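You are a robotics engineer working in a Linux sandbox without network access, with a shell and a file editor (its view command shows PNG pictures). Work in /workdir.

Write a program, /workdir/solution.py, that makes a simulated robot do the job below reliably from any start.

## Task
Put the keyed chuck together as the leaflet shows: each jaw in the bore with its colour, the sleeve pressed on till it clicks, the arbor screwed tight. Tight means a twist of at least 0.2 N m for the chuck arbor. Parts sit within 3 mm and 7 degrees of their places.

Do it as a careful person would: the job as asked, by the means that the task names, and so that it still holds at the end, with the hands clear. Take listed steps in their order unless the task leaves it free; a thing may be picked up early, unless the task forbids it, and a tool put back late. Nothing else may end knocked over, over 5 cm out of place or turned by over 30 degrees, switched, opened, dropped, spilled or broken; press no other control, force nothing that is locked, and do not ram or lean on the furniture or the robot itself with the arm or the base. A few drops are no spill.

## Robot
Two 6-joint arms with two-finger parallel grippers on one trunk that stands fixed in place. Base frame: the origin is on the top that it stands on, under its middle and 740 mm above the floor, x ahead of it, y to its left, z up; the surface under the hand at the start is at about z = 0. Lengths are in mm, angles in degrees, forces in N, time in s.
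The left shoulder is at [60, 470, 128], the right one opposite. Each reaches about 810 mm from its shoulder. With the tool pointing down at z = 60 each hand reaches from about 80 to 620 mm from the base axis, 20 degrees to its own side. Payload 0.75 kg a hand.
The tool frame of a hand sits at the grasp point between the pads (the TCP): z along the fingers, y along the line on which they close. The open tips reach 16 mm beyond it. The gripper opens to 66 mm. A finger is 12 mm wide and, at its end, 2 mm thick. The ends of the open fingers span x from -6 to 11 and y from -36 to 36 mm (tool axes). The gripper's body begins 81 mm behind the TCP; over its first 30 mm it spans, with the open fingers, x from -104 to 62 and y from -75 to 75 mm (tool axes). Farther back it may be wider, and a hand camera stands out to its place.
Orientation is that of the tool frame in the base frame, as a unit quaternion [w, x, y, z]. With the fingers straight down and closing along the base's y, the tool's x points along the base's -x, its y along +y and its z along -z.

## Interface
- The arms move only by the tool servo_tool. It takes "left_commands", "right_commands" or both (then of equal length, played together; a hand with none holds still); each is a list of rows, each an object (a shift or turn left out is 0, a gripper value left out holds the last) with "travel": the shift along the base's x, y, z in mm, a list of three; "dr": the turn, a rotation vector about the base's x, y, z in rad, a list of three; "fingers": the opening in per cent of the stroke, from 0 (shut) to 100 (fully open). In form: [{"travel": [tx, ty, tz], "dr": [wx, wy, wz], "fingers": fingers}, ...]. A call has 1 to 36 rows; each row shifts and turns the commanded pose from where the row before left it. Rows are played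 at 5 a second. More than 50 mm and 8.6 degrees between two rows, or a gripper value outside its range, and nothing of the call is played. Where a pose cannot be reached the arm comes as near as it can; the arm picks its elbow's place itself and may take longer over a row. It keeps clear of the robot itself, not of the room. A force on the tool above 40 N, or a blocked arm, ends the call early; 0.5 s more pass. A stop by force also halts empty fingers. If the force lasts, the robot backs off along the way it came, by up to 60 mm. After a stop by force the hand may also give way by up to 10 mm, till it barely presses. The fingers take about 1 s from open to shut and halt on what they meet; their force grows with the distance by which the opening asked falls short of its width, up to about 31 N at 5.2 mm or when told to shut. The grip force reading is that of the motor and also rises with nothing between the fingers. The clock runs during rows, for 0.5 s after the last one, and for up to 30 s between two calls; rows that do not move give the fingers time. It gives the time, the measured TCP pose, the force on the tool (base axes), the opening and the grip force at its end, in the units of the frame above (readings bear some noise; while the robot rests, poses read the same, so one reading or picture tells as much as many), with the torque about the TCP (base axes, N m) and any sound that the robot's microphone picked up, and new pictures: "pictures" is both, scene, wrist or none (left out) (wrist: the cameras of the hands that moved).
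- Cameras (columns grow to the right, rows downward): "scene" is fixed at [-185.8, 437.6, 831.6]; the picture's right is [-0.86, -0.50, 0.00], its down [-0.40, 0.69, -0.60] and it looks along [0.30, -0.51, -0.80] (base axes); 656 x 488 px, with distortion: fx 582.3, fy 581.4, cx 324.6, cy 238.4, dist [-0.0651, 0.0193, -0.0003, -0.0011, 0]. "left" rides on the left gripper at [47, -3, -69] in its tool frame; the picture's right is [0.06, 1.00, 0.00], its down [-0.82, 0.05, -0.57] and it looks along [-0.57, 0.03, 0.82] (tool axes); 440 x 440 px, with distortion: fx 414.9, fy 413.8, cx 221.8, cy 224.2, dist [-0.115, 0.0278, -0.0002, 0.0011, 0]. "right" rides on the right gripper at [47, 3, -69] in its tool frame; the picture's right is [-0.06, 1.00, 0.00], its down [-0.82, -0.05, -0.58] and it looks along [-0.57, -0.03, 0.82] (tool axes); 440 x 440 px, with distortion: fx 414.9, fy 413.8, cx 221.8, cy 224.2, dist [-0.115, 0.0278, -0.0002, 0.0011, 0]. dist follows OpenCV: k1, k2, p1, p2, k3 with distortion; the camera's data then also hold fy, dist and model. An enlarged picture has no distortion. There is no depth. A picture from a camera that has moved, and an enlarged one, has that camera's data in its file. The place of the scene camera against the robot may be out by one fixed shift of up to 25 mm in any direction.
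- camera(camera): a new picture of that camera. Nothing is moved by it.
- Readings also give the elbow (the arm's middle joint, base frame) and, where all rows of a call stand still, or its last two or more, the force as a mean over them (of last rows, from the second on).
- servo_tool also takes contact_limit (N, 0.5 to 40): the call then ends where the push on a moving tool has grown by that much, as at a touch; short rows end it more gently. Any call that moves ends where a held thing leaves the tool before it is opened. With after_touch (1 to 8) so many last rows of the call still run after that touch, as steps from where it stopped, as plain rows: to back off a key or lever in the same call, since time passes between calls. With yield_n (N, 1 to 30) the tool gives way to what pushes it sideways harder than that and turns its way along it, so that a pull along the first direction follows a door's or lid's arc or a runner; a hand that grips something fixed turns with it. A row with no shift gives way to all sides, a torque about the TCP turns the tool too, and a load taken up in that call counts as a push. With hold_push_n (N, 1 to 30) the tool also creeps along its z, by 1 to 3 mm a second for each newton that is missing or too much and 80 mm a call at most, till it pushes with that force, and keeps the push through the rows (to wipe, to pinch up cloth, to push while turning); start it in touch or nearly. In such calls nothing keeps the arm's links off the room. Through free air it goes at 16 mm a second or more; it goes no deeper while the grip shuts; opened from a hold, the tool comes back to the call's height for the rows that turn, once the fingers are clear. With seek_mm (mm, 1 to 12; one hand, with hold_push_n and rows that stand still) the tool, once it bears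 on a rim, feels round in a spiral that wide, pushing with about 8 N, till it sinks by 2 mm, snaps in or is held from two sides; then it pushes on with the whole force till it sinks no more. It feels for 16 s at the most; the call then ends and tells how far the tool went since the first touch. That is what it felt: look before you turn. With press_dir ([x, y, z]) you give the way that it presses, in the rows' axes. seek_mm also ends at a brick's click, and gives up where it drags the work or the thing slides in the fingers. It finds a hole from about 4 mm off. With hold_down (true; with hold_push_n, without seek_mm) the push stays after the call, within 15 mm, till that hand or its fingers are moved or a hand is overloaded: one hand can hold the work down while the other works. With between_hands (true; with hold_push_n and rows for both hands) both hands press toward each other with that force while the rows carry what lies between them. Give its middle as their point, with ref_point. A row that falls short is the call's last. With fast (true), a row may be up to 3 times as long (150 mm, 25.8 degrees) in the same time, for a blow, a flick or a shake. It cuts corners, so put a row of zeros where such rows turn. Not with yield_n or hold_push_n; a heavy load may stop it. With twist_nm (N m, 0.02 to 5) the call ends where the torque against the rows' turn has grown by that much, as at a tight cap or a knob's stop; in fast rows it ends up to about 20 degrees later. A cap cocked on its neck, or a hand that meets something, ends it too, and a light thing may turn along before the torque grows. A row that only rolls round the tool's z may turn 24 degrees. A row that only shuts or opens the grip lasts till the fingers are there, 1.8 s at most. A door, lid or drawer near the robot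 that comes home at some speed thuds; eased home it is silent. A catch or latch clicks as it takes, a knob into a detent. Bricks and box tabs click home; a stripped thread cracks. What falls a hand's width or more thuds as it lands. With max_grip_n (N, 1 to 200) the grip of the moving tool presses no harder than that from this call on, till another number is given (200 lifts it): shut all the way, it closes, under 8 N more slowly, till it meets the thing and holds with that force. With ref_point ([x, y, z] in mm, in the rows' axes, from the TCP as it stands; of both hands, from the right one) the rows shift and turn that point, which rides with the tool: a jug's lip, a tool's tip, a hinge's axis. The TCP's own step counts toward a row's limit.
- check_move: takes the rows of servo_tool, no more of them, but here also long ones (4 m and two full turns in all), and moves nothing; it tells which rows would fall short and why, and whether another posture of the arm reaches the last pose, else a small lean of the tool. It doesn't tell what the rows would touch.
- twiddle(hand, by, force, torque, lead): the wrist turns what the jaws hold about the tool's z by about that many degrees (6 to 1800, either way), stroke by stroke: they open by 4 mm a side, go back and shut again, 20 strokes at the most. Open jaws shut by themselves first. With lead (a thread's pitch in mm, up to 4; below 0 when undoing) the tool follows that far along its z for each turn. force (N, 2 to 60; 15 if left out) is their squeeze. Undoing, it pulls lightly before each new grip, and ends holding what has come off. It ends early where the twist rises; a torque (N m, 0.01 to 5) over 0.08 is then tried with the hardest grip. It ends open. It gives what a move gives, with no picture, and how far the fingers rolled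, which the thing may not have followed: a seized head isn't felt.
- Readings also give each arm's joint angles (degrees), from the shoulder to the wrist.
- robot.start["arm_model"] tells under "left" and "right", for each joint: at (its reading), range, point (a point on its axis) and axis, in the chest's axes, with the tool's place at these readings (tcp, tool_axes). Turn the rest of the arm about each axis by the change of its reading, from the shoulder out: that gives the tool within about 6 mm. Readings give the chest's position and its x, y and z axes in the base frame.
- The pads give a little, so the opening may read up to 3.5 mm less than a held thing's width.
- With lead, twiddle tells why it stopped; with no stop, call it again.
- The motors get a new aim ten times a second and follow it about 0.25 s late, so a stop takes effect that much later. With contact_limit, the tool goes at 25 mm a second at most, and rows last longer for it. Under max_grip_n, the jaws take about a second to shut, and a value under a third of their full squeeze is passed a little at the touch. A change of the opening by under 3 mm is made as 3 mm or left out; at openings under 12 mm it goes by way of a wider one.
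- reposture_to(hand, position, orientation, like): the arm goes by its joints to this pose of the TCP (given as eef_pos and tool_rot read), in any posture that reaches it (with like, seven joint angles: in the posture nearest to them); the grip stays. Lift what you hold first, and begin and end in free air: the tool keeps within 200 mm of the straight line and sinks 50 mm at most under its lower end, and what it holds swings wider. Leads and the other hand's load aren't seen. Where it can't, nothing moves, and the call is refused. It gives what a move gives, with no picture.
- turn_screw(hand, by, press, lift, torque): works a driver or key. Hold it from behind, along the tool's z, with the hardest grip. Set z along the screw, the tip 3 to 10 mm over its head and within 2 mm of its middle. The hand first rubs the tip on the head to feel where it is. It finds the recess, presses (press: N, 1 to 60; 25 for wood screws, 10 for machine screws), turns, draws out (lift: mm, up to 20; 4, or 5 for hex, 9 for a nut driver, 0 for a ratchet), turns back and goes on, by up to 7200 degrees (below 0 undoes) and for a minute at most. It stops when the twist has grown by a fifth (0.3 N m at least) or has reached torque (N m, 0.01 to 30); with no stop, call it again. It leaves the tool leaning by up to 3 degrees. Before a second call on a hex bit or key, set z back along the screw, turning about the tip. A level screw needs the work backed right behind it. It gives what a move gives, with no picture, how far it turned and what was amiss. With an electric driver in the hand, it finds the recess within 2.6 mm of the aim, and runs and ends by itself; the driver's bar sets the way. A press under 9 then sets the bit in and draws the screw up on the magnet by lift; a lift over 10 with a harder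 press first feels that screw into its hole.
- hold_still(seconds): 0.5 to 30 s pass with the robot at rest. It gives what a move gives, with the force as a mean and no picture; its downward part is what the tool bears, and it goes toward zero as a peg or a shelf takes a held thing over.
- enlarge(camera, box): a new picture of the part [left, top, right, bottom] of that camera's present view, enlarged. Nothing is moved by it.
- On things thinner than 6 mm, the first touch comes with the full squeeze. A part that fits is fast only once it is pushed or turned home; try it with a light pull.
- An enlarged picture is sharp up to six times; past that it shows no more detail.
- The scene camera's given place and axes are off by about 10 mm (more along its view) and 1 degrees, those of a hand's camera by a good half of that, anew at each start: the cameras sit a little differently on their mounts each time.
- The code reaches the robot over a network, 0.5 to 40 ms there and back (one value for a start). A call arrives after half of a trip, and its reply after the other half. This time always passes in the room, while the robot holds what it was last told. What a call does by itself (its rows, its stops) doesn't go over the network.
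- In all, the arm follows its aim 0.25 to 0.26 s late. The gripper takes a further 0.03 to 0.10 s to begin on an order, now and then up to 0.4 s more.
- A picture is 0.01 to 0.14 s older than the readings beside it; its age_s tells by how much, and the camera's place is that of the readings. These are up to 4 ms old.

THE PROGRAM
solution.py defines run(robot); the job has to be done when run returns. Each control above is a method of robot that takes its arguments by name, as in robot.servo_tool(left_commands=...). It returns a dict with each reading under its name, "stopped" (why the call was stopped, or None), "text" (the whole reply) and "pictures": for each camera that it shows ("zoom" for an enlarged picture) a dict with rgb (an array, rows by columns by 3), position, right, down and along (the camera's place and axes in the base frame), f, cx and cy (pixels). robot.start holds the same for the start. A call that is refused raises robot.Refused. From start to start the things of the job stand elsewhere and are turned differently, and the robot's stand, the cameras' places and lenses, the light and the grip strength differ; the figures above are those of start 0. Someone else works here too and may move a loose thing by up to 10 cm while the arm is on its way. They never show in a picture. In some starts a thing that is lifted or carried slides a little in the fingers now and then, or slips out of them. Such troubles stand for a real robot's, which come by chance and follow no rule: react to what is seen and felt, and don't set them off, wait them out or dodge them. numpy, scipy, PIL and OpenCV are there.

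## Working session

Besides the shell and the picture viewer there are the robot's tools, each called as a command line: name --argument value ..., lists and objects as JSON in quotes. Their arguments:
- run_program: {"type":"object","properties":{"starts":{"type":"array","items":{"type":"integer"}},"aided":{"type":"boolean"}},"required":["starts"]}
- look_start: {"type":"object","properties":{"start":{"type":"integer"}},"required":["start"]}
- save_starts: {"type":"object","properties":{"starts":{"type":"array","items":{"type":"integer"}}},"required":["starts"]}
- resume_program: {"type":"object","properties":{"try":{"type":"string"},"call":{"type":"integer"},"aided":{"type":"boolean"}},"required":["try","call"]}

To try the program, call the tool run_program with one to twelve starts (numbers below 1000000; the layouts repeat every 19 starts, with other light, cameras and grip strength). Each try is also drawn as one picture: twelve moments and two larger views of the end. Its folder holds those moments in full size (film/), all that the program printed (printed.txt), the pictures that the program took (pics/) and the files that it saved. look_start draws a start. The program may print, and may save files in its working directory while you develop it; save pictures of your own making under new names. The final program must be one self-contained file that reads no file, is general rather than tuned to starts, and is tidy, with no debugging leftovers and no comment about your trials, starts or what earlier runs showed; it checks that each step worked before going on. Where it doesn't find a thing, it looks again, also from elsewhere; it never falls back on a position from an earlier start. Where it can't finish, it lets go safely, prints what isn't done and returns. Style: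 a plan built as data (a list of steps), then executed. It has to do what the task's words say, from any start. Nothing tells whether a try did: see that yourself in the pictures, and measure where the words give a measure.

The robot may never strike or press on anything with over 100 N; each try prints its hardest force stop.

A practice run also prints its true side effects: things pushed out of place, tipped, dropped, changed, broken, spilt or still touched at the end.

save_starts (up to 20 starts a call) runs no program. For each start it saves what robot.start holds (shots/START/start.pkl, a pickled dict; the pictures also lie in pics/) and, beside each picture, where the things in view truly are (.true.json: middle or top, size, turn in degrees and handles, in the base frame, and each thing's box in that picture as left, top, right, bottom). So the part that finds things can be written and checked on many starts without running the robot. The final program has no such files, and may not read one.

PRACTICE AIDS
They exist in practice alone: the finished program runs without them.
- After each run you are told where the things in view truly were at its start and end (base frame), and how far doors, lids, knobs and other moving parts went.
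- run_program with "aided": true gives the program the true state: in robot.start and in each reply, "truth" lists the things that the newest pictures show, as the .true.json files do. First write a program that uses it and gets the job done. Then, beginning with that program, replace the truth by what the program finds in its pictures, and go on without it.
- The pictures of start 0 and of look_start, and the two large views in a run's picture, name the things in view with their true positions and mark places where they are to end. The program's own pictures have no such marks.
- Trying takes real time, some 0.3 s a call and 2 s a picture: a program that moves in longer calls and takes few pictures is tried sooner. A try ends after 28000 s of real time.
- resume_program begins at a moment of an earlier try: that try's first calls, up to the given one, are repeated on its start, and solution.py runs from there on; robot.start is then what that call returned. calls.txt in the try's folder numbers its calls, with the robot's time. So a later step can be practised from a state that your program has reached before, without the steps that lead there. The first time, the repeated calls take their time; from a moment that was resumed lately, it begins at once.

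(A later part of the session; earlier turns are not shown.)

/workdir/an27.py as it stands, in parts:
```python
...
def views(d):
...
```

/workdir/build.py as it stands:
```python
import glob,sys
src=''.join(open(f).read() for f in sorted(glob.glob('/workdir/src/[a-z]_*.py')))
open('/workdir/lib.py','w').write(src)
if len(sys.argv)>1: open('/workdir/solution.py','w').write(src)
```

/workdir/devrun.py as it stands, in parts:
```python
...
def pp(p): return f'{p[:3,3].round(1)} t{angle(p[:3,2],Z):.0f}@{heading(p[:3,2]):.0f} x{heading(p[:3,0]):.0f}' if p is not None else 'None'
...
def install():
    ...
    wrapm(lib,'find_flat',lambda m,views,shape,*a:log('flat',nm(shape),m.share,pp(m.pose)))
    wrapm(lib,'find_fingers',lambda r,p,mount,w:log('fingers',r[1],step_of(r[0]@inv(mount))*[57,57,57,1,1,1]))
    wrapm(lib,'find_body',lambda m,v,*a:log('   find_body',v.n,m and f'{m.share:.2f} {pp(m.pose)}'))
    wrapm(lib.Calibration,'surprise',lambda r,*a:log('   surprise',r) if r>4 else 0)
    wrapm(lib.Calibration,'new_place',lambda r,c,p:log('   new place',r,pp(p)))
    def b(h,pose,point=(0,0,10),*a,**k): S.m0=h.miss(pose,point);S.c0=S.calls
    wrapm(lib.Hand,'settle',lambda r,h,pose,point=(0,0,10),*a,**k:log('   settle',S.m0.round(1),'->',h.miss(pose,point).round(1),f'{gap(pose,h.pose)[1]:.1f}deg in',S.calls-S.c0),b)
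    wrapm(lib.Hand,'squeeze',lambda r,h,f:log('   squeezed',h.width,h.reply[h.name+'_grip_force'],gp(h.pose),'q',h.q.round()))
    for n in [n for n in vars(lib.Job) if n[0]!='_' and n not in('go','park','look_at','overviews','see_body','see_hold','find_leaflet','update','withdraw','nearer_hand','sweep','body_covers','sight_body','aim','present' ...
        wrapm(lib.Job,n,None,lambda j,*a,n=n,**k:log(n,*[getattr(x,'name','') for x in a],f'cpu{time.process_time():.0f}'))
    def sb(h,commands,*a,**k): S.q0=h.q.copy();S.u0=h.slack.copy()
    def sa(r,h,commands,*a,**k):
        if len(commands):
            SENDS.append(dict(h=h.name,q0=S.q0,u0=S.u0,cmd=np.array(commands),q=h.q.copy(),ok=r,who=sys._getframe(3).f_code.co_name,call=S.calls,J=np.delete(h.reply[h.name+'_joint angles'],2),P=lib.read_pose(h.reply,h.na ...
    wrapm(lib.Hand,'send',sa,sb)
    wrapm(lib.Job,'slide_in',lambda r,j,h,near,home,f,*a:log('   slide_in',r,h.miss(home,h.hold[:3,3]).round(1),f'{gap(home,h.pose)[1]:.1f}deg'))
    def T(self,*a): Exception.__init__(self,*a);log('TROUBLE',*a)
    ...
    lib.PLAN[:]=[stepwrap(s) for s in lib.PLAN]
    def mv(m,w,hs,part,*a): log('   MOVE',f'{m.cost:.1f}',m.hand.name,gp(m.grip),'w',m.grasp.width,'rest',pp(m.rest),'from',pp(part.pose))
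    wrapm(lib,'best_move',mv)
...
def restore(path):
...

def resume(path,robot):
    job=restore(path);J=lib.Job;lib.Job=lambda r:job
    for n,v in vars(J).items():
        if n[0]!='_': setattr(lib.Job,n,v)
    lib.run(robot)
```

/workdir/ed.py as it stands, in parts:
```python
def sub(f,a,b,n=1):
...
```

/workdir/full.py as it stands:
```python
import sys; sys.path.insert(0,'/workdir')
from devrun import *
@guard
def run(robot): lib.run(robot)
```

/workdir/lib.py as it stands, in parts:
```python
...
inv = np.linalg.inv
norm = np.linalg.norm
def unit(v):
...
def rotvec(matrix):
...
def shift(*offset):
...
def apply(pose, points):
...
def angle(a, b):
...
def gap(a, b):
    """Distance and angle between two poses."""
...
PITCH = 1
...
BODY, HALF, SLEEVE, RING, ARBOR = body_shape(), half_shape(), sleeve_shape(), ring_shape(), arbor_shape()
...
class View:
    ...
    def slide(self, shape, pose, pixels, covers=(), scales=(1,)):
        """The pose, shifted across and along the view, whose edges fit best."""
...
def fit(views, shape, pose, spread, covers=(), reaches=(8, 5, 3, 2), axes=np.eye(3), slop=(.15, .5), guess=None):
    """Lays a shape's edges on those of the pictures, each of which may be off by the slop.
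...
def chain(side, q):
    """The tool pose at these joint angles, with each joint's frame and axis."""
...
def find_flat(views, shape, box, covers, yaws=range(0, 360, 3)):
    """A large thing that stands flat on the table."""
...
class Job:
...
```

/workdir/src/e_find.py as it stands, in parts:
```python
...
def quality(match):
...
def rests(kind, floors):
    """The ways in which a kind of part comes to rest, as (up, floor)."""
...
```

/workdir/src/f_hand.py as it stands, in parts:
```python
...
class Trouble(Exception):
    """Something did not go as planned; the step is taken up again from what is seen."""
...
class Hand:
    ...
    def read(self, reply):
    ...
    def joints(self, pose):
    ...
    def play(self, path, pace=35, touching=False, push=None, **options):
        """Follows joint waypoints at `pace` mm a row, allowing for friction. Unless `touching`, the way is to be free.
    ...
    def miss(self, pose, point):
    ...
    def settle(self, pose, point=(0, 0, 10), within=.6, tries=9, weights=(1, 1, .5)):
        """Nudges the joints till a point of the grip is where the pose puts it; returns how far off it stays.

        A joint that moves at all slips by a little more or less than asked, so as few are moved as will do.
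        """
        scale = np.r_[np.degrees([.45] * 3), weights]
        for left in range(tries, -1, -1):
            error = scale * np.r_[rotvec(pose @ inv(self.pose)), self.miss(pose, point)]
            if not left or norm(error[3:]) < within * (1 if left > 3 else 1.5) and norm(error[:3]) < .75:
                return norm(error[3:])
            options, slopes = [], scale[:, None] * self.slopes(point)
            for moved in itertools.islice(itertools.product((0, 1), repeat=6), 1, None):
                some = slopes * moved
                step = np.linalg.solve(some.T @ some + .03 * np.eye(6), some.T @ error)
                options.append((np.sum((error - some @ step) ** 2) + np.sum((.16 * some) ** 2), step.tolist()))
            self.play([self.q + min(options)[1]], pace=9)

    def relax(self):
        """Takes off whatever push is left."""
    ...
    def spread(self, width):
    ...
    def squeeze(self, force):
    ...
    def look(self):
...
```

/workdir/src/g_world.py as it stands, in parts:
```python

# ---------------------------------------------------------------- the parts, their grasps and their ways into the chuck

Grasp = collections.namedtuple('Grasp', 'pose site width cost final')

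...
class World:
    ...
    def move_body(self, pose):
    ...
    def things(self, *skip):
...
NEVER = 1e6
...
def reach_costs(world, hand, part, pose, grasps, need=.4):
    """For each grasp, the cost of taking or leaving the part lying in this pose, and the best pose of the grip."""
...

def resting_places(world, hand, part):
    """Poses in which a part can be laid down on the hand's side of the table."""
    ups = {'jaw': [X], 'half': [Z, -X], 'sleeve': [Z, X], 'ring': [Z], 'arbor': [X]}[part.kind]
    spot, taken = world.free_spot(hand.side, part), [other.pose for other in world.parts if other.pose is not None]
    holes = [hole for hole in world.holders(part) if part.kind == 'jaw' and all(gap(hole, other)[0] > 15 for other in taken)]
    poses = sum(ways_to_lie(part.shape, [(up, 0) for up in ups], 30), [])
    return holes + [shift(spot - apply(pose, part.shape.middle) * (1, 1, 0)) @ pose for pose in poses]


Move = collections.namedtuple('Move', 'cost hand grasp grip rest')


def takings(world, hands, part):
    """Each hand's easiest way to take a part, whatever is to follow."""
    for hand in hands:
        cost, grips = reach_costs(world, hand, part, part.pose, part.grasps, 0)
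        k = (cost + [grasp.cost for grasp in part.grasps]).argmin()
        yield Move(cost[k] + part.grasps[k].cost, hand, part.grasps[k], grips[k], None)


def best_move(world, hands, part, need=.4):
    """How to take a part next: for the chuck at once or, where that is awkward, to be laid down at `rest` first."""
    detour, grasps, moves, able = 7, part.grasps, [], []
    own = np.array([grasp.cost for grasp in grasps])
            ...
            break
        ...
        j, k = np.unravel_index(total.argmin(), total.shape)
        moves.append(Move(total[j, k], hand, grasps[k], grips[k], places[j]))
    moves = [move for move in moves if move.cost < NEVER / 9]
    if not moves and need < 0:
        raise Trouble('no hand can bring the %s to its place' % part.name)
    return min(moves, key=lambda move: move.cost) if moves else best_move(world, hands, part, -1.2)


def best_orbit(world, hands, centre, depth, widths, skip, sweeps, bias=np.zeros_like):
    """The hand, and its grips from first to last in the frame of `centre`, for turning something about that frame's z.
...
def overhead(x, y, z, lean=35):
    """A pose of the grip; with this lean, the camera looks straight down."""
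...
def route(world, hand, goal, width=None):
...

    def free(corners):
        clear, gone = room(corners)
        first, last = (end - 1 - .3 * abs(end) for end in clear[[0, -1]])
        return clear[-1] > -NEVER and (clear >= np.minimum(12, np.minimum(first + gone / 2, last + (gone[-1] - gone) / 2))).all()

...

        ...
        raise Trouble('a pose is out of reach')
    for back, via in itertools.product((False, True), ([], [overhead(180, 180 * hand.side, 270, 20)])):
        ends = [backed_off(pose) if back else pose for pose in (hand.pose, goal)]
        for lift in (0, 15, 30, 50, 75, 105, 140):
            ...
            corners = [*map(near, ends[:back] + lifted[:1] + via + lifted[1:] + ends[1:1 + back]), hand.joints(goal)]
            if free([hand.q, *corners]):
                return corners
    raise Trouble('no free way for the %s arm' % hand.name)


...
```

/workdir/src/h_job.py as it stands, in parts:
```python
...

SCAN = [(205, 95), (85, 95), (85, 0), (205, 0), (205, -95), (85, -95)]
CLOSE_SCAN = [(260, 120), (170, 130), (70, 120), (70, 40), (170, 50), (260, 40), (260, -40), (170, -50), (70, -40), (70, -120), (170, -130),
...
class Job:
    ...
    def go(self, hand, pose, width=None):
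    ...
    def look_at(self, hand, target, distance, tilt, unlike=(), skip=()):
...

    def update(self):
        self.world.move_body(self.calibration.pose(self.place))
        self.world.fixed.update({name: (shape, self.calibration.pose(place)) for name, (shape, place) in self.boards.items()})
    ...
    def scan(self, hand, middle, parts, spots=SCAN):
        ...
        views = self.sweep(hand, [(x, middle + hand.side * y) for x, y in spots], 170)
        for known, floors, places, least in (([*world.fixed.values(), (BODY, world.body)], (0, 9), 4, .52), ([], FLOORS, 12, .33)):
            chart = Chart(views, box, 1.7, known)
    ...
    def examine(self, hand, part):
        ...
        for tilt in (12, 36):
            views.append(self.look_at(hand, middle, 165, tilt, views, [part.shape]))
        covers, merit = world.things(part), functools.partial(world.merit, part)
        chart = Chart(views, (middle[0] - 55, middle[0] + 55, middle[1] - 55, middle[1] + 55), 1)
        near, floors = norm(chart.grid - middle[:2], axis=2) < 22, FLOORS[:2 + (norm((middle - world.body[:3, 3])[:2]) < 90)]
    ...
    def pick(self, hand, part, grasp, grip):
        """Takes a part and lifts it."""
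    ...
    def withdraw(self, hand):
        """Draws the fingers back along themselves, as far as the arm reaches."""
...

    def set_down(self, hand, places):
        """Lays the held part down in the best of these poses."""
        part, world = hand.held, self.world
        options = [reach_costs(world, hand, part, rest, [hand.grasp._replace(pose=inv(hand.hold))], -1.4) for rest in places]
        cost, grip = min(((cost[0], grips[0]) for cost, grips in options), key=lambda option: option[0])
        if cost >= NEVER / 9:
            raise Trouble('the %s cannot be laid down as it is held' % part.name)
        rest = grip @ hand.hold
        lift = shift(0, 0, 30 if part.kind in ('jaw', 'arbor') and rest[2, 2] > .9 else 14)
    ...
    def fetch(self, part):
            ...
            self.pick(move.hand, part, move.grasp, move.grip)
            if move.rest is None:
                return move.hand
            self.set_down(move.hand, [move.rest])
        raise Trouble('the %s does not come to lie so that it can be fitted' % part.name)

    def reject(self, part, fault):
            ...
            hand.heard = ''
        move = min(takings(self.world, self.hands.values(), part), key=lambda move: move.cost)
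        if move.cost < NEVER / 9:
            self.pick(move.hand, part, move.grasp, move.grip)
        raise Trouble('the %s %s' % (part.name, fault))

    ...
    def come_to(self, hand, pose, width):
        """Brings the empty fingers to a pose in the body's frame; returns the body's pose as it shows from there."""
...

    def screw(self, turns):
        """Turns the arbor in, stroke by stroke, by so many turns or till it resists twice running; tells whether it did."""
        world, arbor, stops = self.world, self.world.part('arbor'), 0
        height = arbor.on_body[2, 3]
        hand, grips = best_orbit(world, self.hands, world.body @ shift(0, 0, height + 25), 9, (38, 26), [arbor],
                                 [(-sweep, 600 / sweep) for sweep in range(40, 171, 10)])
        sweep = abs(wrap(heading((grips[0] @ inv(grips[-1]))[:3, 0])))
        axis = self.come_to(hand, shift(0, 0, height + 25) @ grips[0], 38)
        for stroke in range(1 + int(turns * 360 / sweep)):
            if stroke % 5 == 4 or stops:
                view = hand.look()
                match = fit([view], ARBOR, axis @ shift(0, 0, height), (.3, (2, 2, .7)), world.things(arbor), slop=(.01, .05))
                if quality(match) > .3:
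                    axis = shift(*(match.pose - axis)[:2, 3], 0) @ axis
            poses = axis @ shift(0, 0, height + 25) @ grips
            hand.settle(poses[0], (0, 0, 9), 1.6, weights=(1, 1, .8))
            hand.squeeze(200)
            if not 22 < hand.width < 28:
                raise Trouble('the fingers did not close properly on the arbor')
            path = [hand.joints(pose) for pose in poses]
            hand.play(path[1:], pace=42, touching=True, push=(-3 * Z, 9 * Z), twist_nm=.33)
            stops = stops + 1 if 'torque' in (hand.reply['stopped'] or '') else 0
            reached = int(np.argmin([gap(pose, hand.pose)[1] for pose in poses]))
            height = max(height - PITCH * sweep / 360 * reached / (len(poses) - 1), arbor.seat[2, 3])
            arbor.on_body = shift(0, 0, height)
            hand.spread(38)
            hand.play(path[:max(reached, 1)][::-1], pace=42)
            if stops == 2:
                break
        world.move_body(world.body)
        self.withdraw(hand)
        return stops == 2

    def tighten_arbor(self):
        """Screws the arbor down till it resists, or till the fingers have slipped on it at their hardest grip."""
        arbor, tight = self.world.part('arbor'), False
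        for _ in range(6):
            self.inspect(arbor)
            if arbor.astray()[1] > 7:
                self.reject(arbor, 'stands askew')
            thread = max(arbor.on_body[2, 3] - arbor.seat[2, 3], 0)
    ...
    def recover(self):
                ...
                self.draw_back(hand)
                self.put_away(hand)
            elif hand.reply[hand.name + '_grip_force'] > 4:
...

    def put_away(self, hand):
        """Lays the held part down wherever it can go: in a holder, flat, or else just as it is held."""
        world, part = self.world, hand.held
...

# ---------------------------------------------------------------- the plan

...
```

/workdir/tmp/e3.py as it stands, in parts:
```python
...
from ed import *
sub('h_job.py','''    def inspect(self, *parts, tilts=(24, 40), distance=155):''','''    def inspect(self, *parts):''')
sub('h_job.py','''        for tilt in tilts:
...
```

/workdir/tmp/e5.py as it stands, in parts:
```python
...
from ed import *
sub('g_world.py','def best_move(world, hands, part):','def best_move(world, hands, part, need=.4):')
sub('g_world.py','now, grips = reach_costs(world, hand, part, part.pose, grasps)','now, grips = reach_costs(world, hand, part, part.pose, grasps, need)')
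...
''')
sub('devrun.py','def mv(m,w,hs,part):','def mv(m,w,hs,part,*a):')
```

```bash
cd /workdir; cat ed.py; grep -n "def find_flat" -A22 src/e_find.py; cat > e1.py <<'E'
from ed import *
sub('f_hand.py','''        A joint that moves at all slips by a little more or less than asked, so as few are moved as will do.
        """
        scale = np.r_[np.degrees([.45] * 3), weights]
        for left in range(tries, -1, -1):
            error = scale * np.r_[rotvec(pose @ inv(self.pose)), self.miss(pose, point)]
            if not left or norm(error[3:]) < within * (1 if left > 3 else 1.5) and norm(error[:3]) < .75:
                return norm(error[3:])
''','''        A joint that moves at all slips by a little more or less than asked, so as few are moved as will do.
        A hand that comes no nearer is held up by something, and stops pushing.
        """
        scale, offs, strain = np.r_[np.degrees([.45] * 3), weights], [0, 0], np.zeros(6)
        for left in range(tries, -1, -1):
            error = scale * np.r_[rotvec(pose @ inv(self.pose)), self.miss(pose, point)]
            offs.append(norm(error[3:]))
            if min(offs[-3:]) > max(2.5, .6 * offs[-3]):
                self.slack += strain
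                self.relax()
                break
            if not left or offs[-1] < within * (1 if left > 3 else 1.5) and norm(error[:3]) < .75:
                break
''')
sub('f_hand.py','''            self.play([self.q + min(options)[1]], pace=9)
''','''            goal = self.q + min(options)[1]
            self.play([goal], pace=9)
            strain += goal - self.q - self.slack
        return offs[-1]
''')
sub('g_world.py','''    def free(corners):
''','''    def free(corners, berth=12):
''')
sub('g_world.py','(clear >= np.minimum(12, np.minimum','(clear >= np.minimum(berth, np.minimum')
sub('g_world.py','''    for back, via in itertools.product((False, True), ([], [overhead(180, 180 * hand.side, 270, 20)])):
''','''    inner, outer = overhead(180, 180 * hand.side, 270, 20), overhead(200, 360 * hand.side, 260, 15)
    for berth, back, via in itertools.product((12, 6), (False, True), ([], [inner], [outer], [outer, inner], [inner, outer])):
''')
sub('g_world.py','''            if free([hand.q, *corners]):
                return corners
''','''            if free([hand.q, *corners], berth):
                return corners
    hand.balks.append(hand.joints(goal))
''')
sub('g_world.py','''def resting_places(world, hand, part):
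    """Poses in which a part can be laid down on the hand's side of the table."""
    ups = {'jaw': [X], 'half': [Z, -X], 'sleeve': [Z, X], 'ring': [Z], 'arbor': [X]}[part.kind]
''','''def resting_places(world, hand, part, slant=0):
    """Poses in which a part can be laid down on the hand's side of the table.

    With a `slant` (up to 1) they are tipped toward the way the part is held, and it is left to fall flat by itself.
    """
    ups = {'jaw': [X], 'half': [Z, -X], 'sleeve': [Z, X], 'ring': [Z], 'arbor': [X]}[part.kind]
    if slant:
        ups = [unit((1 - slant) * ups[0] - slant * hand.hold[2, :3])]
''')
sub('g_world.py','''def takings(world, hands, part):
    """Each hand's easiest way to take a part, whatever is to follow."""
    for hand in hands:
        cost, grips = reach_costs(world, hand, part, part.pose, part.grasps, 0)
        k = (cost + [grasp.cost for grasp in part.grasps]).argmin()
        yield Move(cost[k] + part.grasps[k].cost, hand, part.grasps[k], grips[k], None)
''','''def easiest_move(world, hands, part, need=0):
    """The easiest way to take a part, to be laid down again wherever it can go."""
    moves = []
    for hand in hands:
        cost, grips = reach_costs(world, hand, part, part.pose, part.grasps, need)
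        k = (cost + [grasp.cost for grasp in part.grasps]).argmin()
        moves.append(Move(cost[k] + part.grasps[k].cost, hand, part.grasps[k], grips[k], []))
    move = min(moves, key=lambda move: move.cost)
    if move.cost >= NEVER / 9 and need < 0:
        raise Trouble('no hand can take the %s' % part.name)
    return move if move.cost < NEVER / 9 else easiest_move(world, hands, part, -2.5)
''')
sub('g_world.py',"'cost hand grasp grip rest')","'cost hand grasp grip rests')")
sub('g_world.py','to be laid down at `rest` first','to be laid down at `rests` first')
sub('g_world.py','grips[k], places[j]))','grips[k], [places[j]]))')
sub('g_world.py','''    if not moves and need < 0:
        raise Trouble('no hand can bring the %s to its place' % part.name)
    return min(moves, key=lambda move: move.cost) if moves else best_move(world, hands, part, -1.2)
''','''    if moves:
        return min(moves, key=lambda move: move.cost)
    return best_move(world, hands, part, -1.2) if need > 0 else easiest_move(world, hands, part)
''')
sub('h_job.py','''    def set_down(self, hand, places):
        """Lays the held part down in the best of these poses."""
        part, world = hand.held, self.world
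        options = [reach_costs(world, hand, part, rest, [hand.grasp._replace(pose=inv(hand.hold))], -1.4) for rest in places]
        cost, grip = min(((cost[0], grips[0]) for cost, grips in options), key=lambda option: option[0])
        if cost >= NEVER / 9:
            raise Trouble('the %s cannot be laid down as it is held' % part.name)
''','''    def set_down(self, hand, wished=()):
        """Lays the held part down in a wished pose, or else as nearly flat as the hand can."""
        part, world = hand.held, self.world
        for places in itertools.chain([wished], (resting_places(world, hand, part, slant) for slant in (0, .25, .5, .75, 1))):
            options = [reach_costs(world, hand, part, rest, [hand.grasp._replace(pose=inv(hand.hold))], -1.4) for rest in places]
            cost, grip = min(((cost[0], grips[0]) for cost, grips in options), key=lambda option: option[0], default=(NEVER, None))
            if cost < NEVER / 9:
                break
        else:
            raise Trouble('the %s cannot be laid down as it is held' % part.name)
''')
sub('h_job.py','''            if move.rest is None:
                return move.hand
            self.set_down(move.hand, [move.rest])
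''','''            if move.rests is None:
                return move.hand
            self.set_down(move.hand, move.rests)
''')
sub('h_job.py','''        move = min(takings(self.world, self.hands.values(), part), key=lambda move: move.cost)
        if move.cost < NEVER / 9:
            self.pick(move.hand, part, move.grasp, move.grip)
''','''        move = easiest_move(self.world, self.hands.values(), part)
        self.pick(move.hand, part, move.grasp, move.grip)
''')
sub('h_job.py','self.put_away(hand)','self.set_down(hand)')
s=open('src/h_job.py').read();a=s.index('\n    def put_away');b=s.index('\n\n# ------------------------------------------------------------'+'---- the plan');open('src/h_job.py','w').write(s[:a]+s[b:])
sub('h_job.py','''            views.append(self.look_at(hand, middle, 165, tilt, views, [part.shape]))
        covers''','''            views.append(self.look_at(hand, middle, 165, tilt, views, [part.shape]))
        self.check_board(views, middle)
        covers''')
sub('h_job.py','''    def update(self):
''','''    def check_board(self, views, spot):
        """Takes note if the board on the side of a spot has been shifted; it then serves as a landmark no longer."""
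        name = 'left board' if spot[1] > 0 else 'right board'
        shape, pose = self.world.fixed[name]
        covers = self.world.things(shape)
        match = fit(views, shape, pose, ((.01, .01, 2), (6, 6, 1.5)), covers, guess=views[0].slide(shape, pose, 36, covers))
        moved = shift(0, 0, pose[2, 3] - match.pose[2, 3]) @ match.pose
        if match.share > .55 and match.count > 60 and norm(apply(moved @ inv(pose), spot) - spot) > 3.5:
            self.boards.pop(name, None)
            self.world.fixed[name] = shape, moved

    def update(self):
''')
s=open('src/h_job.py').read();a=s.index('    def screw(self');b=s.index('    def tighten_arbor')
open('src/h_job.py','w').write(s[:a]+'''    def screw(self, turns):
        """Turns the arbor in, stroke by stroke, by so many turns or till it has resisted twice; tells whether it has.

        Once it has resisted the strokes are short, since fingers that slip on it drag the stand along.
        """
        world, arbor, stops = self.world, self.world.part('arbor'), []
        height = arbor.on_body[2, 3]
        hand, grips = best_orbit(world, self.hands, world.body @ shift(0, 0, height + 25), 9, (38, 26), [arbor],
                                 [(-sweep, 600 / sweep) for sweep in range(40, 171, 10)])
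        axis = self.come_to(hand, shift(0, 0, height + 25) @ grips[0], 38)
        while turns > 0 and sum(stops[-4:]) < 2:
            if len(stops) % 5 == 4 or any(stops[-3:]):
                match = fit([hand.look()], ARBOR, axis @ shift(0, 0, height), (.3, (2, 2, .7)), world.things(arbor), slop=(.01, .05))
                if quality(match) > .3:
                    axis = shift(*(match.pose - axis)[:2, 3], 0) @ axis
            resisted, gone = self.stroke(hand, axis @ shift(0, 0, height + 25) @ grips[:5 if any(stops[-3:]) else None])
            stops.append(resisted)
            turns, height = turns - max(gone, .05), max(height - PITCH * gone, arbor.seat[2, 3])
            arbor.on_body = shift(0, 0, height)
        world.move_body(world.body)
        self.withdraw(hand)
        return sum(stops[-4:]) == 2

    def stroke(self, hand, poses):
        """Grips the arbor, turns it along the poses and goes back open; returns whether it resisted, and the turns made."""
        path, head = [hand.joints(pose) for pose in poses], 9 * Z
        if hand.settle(poses[0], head, 1.6, weights=(1, 1, .8)) > 5:
            raise Trouble('the open fingers are held up at the arbor')
        hand.squeeze(200)
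        if not 22 < hand.width < 28:
            raise Trouble('the fingers did not close properly on the arbor')
        whole = hand.play(path[1:], pace=42, touching=True, push=(-3 * Z, head), twist_nm=TWIST)
        resisted = 'torque' in (hand.reply['stopped'] or '')
        if whole and norm(hand.miss(poses[-1], head)[:2]) > 5.5:
            raise Trouble('the arbor has shifted')
        reached = int(np.argmin([gap(pose, hand.pose)[1] for pose in poses]))
        hand.spread(38)
        hand.play(path[:max(reached, 1)][::-1], pace=42)
        return resisted, gap(poses[0], poses[reached])[1] / 360

'''+s[b:])
sub('h_job.py','''SCAN = [(205, 95)''','''TWIST = .26
SCAN = [(205, 95)''')
s=open('devrun.py').read().replace("pp(m.rest)","m.rests and pp(m.rests[0])").replace("'examine','slide_in')","'examine','slide_in','check_board','stroke')");open('devrun.py','w').write(s)
E
python e1.py; python build.py; grep -n "takings\|\.rest\b" *.py src/*.py pp | grep -v "^an\|^lib\|^e1" | head
```

```text
def sub(f,a,b,n=1):
    f=f if '/' in f or not f[1]=='_' else '/workdir/src/'+f
    s=open(f).read();assert s.count(a)>=1,(f,'missing',a[:80]);assert n==0 or s.count(a)==n,(f,s.count(a),a[:80]);open(f,'w').write(s.replace(a,b))
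def between(f,a,b,new):
    f=f if '/' in f or not f[1]=='_' else '/workdir/src/'+f
    s=open(f).read();i=s.index(a);j=s.index(b,i+1) if b else len(s);open(f,'w').write(s[:i]+new+s[j:])
82:def find_flat(views, shape, box, covers, yaws=range(0, 360, 3)):
83-    """A large thing that stands flat on the table."""
84-    poses = sum(Chart(views, box, 2 + shape.reach / 200).peaks(shape, [[turn(Z, yaw) for yaw in yaws[k::4]] for k in range(4)], 3, 3), [])
85-    return max((fit(views, shape, pose, ((1, 1, 3), 5), covers, slop=(.7, 3)) for pose in poses), key=quality)
86-
87-
88-def resting(shape, up, floor=0):
89-    """The pose in which the shape's own direction `up` points up and its lowest point is on the floor."""
90-    pose = align(unit(np.array(up, float)), Z)
91-    return shift(0, 0, floor - apply(pose, shape.points)[:, 2].min()) @ pose
92-
93-
94-def leaning(tilt, azimuth=0):
95-    return apply(turn(Z, azimuth) @ turn(Y, tilt), Z)
96-
97-
98-def ways_to_lie(shape, ways, step):
99-    """All poses to be searched: each (up, floor) at each turn about the vertical."""
100-    return [[turn(Z, yaw) @ pose for yaw in range(0, 1 if shape.round and abs(pose[2, 2]) > .999 else 360, step)]
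101-            for pose in (resting(shape, up, floor) for up, floor in ways)]
102-
103-
104-def find_part(chart, shape, groups, covers, merit, places, each, allowed=True):
plan19.py:18:        except Trouble: out.append('NONE %.0f'%min(m.cost for m in takings(w,job.hands.values(),p)));return ' '.join(out),free_seats(w,p)[0]
plan19.py:20:        out.append(f"{m.cost:.0f}{m.hand.name[0]} w{m.grasp.width:.0f} r{w.hand_room(m.grip[None],opening(m.grasp.width),p)[0]:.1f} l{angle(m.grip[:3,2],-Z):.0f}"+(f">{angle(g[:3,2],-Z):.0f}" if m.rest is None else f' REST t{angle(m.rest[:3,2],Z):.0f},'))
plan19.py:21:        if m.rest is None: break
plan19.py:22:        p.pose=m.rest
```

```bash
cd /workdir; cat > e1.py <<'E'
from ed import *
sub('h_job.py','''        moved = shift(0, 0, pose[2, 3] - match.pose[2, 3]) @ match.pose
''','''        if match.share < .4 and len(views) > 2:
            match = find_flat(views, shape, (-40, 320, spot[1] - 190, spot[1] + 190), covers)
        moved = shift(0, 0, pose[2, 3] - match.pose[2, 3]) @ match.pose
''')
sub('h_job.py','''        for known, floors, places, least in''','''        if middle:
            self.check_board(views, np.array([140, middle, 0]))
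        for known, floors, places, least in''')
sub('/workdir/plan19.py','m.rest is None','m.rests is None',0)
sub('/workdir/plan19.py',"f' REST t{angle(m.rest[:3,2],Z):.0f},'","f' REST t{angle(m.rests[0][:3,2],Z) if m.rests else -1:.0f},'")
sub('/workdir/plan19.py','p.pose=m.rest','if not m.rests: break\n        p.pose=m.rests[0]')
sub('/workdir/plan19.py',"'NONE %.0f'%min(m.cost for m in takings(w,job.hands.values(),p))","'NONE'")
E
python e1.py; python build.py; cat > solution.py <<'E'
import sys; sys.path.insert(0,'/workdir')
from devrun import *
@guard
def run(robot): resume('050_start38/ck_240.pkl',robot)
E
cat rescan.py | head -20
```

```text
from off import *
def views(job,run,ns):
    out=[]
    for n in ns:
        d=load(f'runs/{run}/v{n:03d}.pkl');v=View(d['pic'],d['pose']);v.hand=job.hands[d['hand']];v.q=d['q'];v.width=d['width'];v.n=n;v.picture=d['pic'];out.append(v.hand.place_view(v))
    return out
def ck(run):
    f=glob.glob(f'runs/{run}/ck_seen.pkl') or sorted(glob.glob(f'runs/{run}/ck_[0-9]*.pkl'),key=lambda f:int(f.split('_')[-1][:-4]))[2:3]
    return offline(f[0][5:])
if __name__=='__main__':
  for run in('045_start18','043_start5'):
    job=ck(run);w=job.world;vs=views(job,run,range(27,33));p=w.part('arbor');p.pose=None
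    T=tr('arbor',load(f'runs/{run}/v030.pkl')['truth']);print(T)
    c=np.array(T[0]['centre']);middle=-245
    for known in([*w.fixed.values(),(BODY,w.body)],[]):
        chart=Chart(vs,(-70,330,middle-205,middle+205),1.7,known)
        for o in w.parts:
            if o.pose is not None: chart.forget(apply(o.pose,o.shape.points))
        for (up,fl),g in zip(RESTS['arbor'],ways_to_lie(ARBOR,RESTS['arbor'],15)):
            if 20<angle(up,Z)<40 or angle(up,Z)==90:
```

resume_program --try "050_start38" --call 240 --aided true

```text
start 38: the program crashed; ended at 509 s after 0 calls; force stops 0; side effects: none; picture: runs/053_start38/film.png
truly, at the start (base frame, mm): chuck body on its stand middle [135.0, 22.0, 50.0], turned 128.0 degrees; red chuck jaw middle [205.0, 283.0, 36.0], turned -95.0 degrees; yellow chuck jaw middle [200.0, 228.0, 36.0], turned -95.0 degrees; blue chuck jaw middle [194.0, 173.0, 36.0], turned -95.0 degrees; split nut half middle [52.0, 167.0, 14.0], turned 13.0 degrees; split nut half middle [223.0, 325.0, 11.0], turned 131.0 degrees; back ring middle [87.0, -223.0, 20.0], turned -89.0 degrees; knurled sleeve middle [47.0, -125.0, 28.0], turned -100.0 degrees; chuck arbor middle [184.0, -288.0, 16.0], turned -89.0 degrees; chuck leaflet middle [388.0, 28.0, 133.0], turned -94.0 degrees; jaw board middle [155.0, 232.0, 16.0], turned -95.0 degrees; sleeve board middle [126.0, -175.0, 13.0], turned -89.0 degrees
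truly, at the end (base frame, mm): chuck body on its stand middle [135.0, 22.0, 50.0], turned 128.0 degrees; red chuck jaw middle [125.0, 14.0, 56.0], turned 12.0 degrees; yellow chuck jaw middle [147.0, 18.0, 56.0], turned 156.0 degrees; blue chuck jaw middle [133.0, 35.0, 56.0], turned 5.0 degrees; split nut half middle [46.0, 162.0, 13.0], turned 13.0 degrees; split nut half middle [147.0, 17.0, 67.0], turned -21.0 degrees; back ring middle [87.0, -223.0, 20.0], turned -89.0 degrees; knurled sleeve middle [47.0, -125.0, 28.0], turned -100.0 degrees; chuck arbor middle [184.0, -288.0, 16.0], turned -89.0 degrees; sleeve board middle [126.0, -175.0, 13.0], turned -89.0 degrees; chuck leaflet middle [388.0, 28.0, 133.0], turned -94.0 degrees; jaw board middle [152.0, 225.0, 16.0], turned -96.0 degrees
~~~~~~~~^^^^^^^^^^^^^^^^^^^^
_pickle.PicklingError: Can't pickle <class 'lib.Job'>: it's not the same object as lib.Job

Traceback (most recent call last):
  File "/workdir/devrun.py", line 137, in run
    try: f(begin(robot))
         ~^^^^^^^^^^^^^^
  File "solution.py", line 4, in run
    def run(robot): resume('050_start38/ck_240.pkl',robot)
                    ~~~~~~^^^^^^^^^^^^^^^^^^^^^^^^^^^^^^^^
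  File "/workdir/devrun.py", line 148, in resume
    lib.run(robot)
    ~~~~~~~^^^^^^^
  File "/workdir/lib.py", line 2216, in run
    execute(job, robot)
    ~~~~~~~^^^^^^^^^^^^
  File "/workdir/lib.py", line 2202, in execute
    step.action(job, *step.arguments)
    ~~~~~~~~~~~^^^^^^^^^^^^^^^^^^^^^^
  File "/workdir/devrun.py", line 83, in action
    log('STEP',step.name,f'real{time.time()-T0:.0f}');checkpoint(job,str(S.calls));getattr(job,step.action.__name__)(*a)
                                                      ~~~~~~~~~~^^^^^^^^^^^^^^^^^^
  File "/workdir/devrun.py", line 118, in checkpoint
    P(open(f'ck_{name}.pkl','wb')).dump((job,S.calls,S.nv));log('CHECKPOINT',name)
    ~~~~~~~~~~~~~~~~~~~~~~~~~~~~~~~~~~~^^^^^^^^^^^^^^^^^^^^
_pickle.PicklingError: Can't pickle <class 'lib.Job'>: it's not the same object as lib.Job

During handling of the above exception, another exception occurred:

Traceback (most recent call last):
  File "/workdir/devrun.py", line 140, in run
    if S.job: checkpoint(S.job,'fail')
              ~~~~~~~~~~^^^^^^^^^^^^^^
  File "/workdir/devrun.py", line 118, in checkpoint
    P(open(f'ck_{name}.pkl','wb')).dump((job,S.calls,S.nv));log('CHECKPOINT',name)
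    ~~~~~~~~~~~~~~~~~~~~~~~~~~~~~~~~~~~^^^^^^^^^^^^^^^^^^^^
_pickle.PicklingError: Can't pickle <class 'lib.Job'>: it's not the same object as lib.Job
```

```bash
cd /workdir; python - <<'E'
s=open('devrun.py').read();a=s.index('def resume(')
open('devrun.py','w').write(s[:a]+'''def resume(path,robot):
    job=restore(path)
    lib.Job.__init__=lambda j,r:(j.__dict__.update(vars(job)),setattr(S,'job',j))[1]
    lib.run(robot)
''')
E
```

```text
(no output)
```

resume_program --try "050_start38" --call 240 --aided true

```text
start 38: the program ran to its end; ended at 1335 s after 336 calls; force stops 0; side effects: none; picture: runs/054_start38/film.png
truly, at the start (base frame, mm): chuck body on its stand middle [135.0, 22.0, 50.0], turned 128.0 degrees; red chuck jaw middle [205.0, 283.0, 36.0], turned -95.0 degrees; yellow chuck jaw middle [200.0, 228.0, 36.0], turned -95.0 degrees; blue chuck jaw middle [194.0, 173.0, 36.0], turned -95.0 degrees; split nut half middle [52.0, 167.0, 14.0], turned 13.0 degrees; split nut half middle [223.0, 325.0, 11.0], turned 131.0 degrees; back ring middle [87.0, -223.0, 20.0], turned -89.0 degrees; knurled sleeve middle [47.0, -125.0, 28.0], turned -100.0 degrees; chuck arbor middle [184.0, -288.0, 16.0], turned -89.0 degrees; chuck leaflet middle [388.0, 28.0, 133.0], turned -94.0 degrees; jaw board middle [155.0, 232.0, 16.0], turned -95.0 degrees; sleeve board middle [126.0, -175.0, 13.0], turned -89.0 degrees
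truly, at the end (base frame, mm): chuck body on its stand middle [135.0, 22.0, 50.0], turned 128.0 degrees; back ring middle [135.0, 23.0, 99.0], turned -113.0 degrees; knurled sleeve middle [135.0, 22.0, 76.0], turned -66.0 degrees; chuck arbor middle [135.0, 22.0, 120.0], turned -57.0 degrees; jaw board middle [152.0, 225.0, 16.0], turned -96.0 degrees; sleeve board middle [126.0, -175.0, 13.0], turned -89.0 degrees
the chuck is assembled
```

```bash
cd /workdir; W=190 ./s 054 "STEP\|TROUBLE\|MOVE\|ASTRAY\|!!\|NUT\|screwed\|set_down" | head -50; cat > solution.py <<'E'
import sys; sys.path.insert(0,'/workdir')
from devrun import *
@guard
def run(robot): resume('050_start55/ck_373.pkl',robot)
E
```

```text
== runs/054_start38
1:[240 0s] STEP second nut half real1
9:[244 520s]    MOVE 3.6 left [ 49.  142.8  26.3] lean38@37 y116 w 3.80 rest [] from [ 38.5 158.3   3. ] t27@172 x14
10:[244 520s]    MOVE 3.6 left [ 49.  142.8  26.3] lean38@37 y116 w 3.80 rest [] from [ 38.5 158.3   3. ] t27@172 x14
30:[252 561s] set_down left  cpu32
52:[264 584s]    MOVE 17.1 left [213.3 381.9  19.5] lean0@-17 y-89 w 49 rest [220.  367.5   0. ] t0@153 x90 from [208.3 381.9   0. ] t0@-17 x1
72:[273 622s] set_down left  cpu52
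94:[285 647s]    MOVE 7.0 left [219.7 365.5  18.6] lean30@-90 y-0 w 49 rest None from [219.7 367.5  -0.1] t0@65 x90
228:[312 697s]    ASTRAY second nut half 2.27 0.74 [ 1.6  1.5 61.5] t0@120 x31 true [13.3  7.3 67. ] y30 t0 [-11.3  -6.4  67. ] y-149 t0
229:[312 697s] STEP closing of the nut real125
313:[316 708s]    ASTRAY first nut half 0.84 0.32 [-0.4  0.7 62. ] t0@131 x-150 true [13.3  7.3 67. ] y30 t0 [-11.3  -6.4  67. ] y-149 t0
314:[316 708s]    ASTRAY second nut half 2.02 0.90 [ 1.5  1.3 61.8] t1@136 x31 true [13.3  7.3 67. ] y30 t0 [-11.3  -6.4  67. ] y-149 t0
315:[316 708s]    NUT 30.65 1.89 -0.39
404:[329 740s]    ASTRAY first nut half 1.59 1.15 [ 1.5  0.3 61.6] t0@-37 x-179 true [12.8  0.1 67. ] y3 t0 [-10.6  -0.6  67. ] y-178 t0
405:[329 740s]    ASTRAY second nut half 1.38 2.34 [-0.9  0.1 61.2] t1@-5 x-2 true [12.8  0.1 67. ] y3 t0 [-10.6  -0.6  67. ] y-178 t0
406:[329 740s]    NUT 0.28 0.00 -0.17
407:[329 740s] STEP sleeve real154
414:[334 758s]    MOVE 2.1 right [  55.  -128.1   41.9] lean38@-16 y74 w 55 rest None from [  49.8 -126.6    8.8] t0@-100 x-6
518:[362 810s]    ASTRAY sleeve 1.66 0.38 [-0.8 -0.3 58.7] t0@-75 x-1 true [ 0.  0. 78.] y166 t0
519:[362 810s] STEP click of the sleeve real192
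528:[375 831s]   !!  heard: snap
543:[382 841s]    ASTRAY sleeve 0.65 0.58 [-0.1  0.  57.9] t1@-170 x-0 true [ 0.  0. 76.] y167 t0
544:[382 841s] STEP back ring real208
551:[386 850s]    MOVE 5.1 right [  94.6 -223.4   33.7] lean30@11 y101 w 32 rest None from [  89.3 -224.5   17. ] t0@-10 x-89
651:[420 907s]    ASTRAY back ring 0.26 0.50 [ 0.3  0.1 95.8] t1@-115 x-0 true [ 0.  0. 99.] y119 t0
652:[420 907s] STEP arbor real244
659:[424 915s]    MOVE 6.7 right [ 187.2 -284.9   27.3] lean42@-62 y-163 w 26 rest None from [ 178.7 -258.1   26.1] t108@-76 x-95
762:[450 972s]    ASTRAY arbor 7.64 0.01 [ 0.1  0.2 94.4] t0@145 x0 true [  0.   0. 127.] y-173 t0
763:[450 972s] STEP tightening of the arbor real281
779:[454 981s]    ASTRAY arbor 7.60 0.03 [ 0.3  0.  94.4] t0@-152 x0 true [  0.   0. 127.] y-173 t0
834:[560 1306s]   !! stopped in row 16 (left hand): the torque grew by the amount asked; the commanded pose is now the measured one
838:[566 1315s]   !! stopped in row 4 (left hand): the torque grew by the amount asked; the commanded pose is now the measured one
839:[569 1320s]    screwed True
853:[574 1330s]    ASTRAY arbor 0.44 0.04 [-0.1  0.3 86.5] t0@-135 x-0 true [  0.   0. 120.] y175 t0
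```

resume_program --try "050_start55" --call 373 --aided true

```text
start 55: the program ran to its end; ended at 1294 s after 222 calls; force stops 0; side effects: none; picture: runs/055_start55/film.png
truly, at the start (base frame, mm): chuck body on its stand middle [139.0, -25.0, 50.0], turned -43.0 degrees; red chuck jaw middle [129.0, 236.0, 36.0], turned -96.0 degrees; yellow chuck jaw middle [123.0, 181.0, 36.0], turned -96.0 degrees; blue chuck jaw middle [117.0, 127.0, 36.0], turned -96.0 degrees; split nut half middle [-4.0, 255.0, 14.0], turned -151.0 degrees; split nut half middle [173.0, 292.0, 5.0], turned -102.0 degrees; back ring middle [75.0, -302.0, 20.0], turned -76.0 degrees; knurled sleeve middle [106.0, -207.0, 28.0], turned 134.0 degrees; chuck arbor middle [151.0, -358.0, 13.0], turned -14.0 degrees; chuck leaflet middle [356.0, -94.0, 133.0], turned -95.0 degrees; sleeve board middle [102.0, -246.0, 13.0], turned -76.0 degrees
truly, at the end (base frame, mm): chuck body on its stand middle [139.0, -24.0, 50.0], turned -43.0 degrees; back ring middle [139.0, -25.0, 99.0], turned -71.0 degrees; knurled sleeve middle [139.0, -24.0, 76.0], turned 179.0 degrees; chuck arbor middle [139.0, -24.0, 120.0], turned -101.0 degrees; sleeve board middle [102.0, -246.0, 13.0], turned -76.0 degrees; jaw board middle [77.0, 187.0, 16.0], turned -96.0 degrees; chuck leaflet middle [356.0, -94.0, 133.0], turned -95.0 degrees
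arbor: the right arm was stopped: out of reach
the chuck is assembled
```

```bash
cd /workdir; cp full.py solution.py
```

```text
(no output)
```

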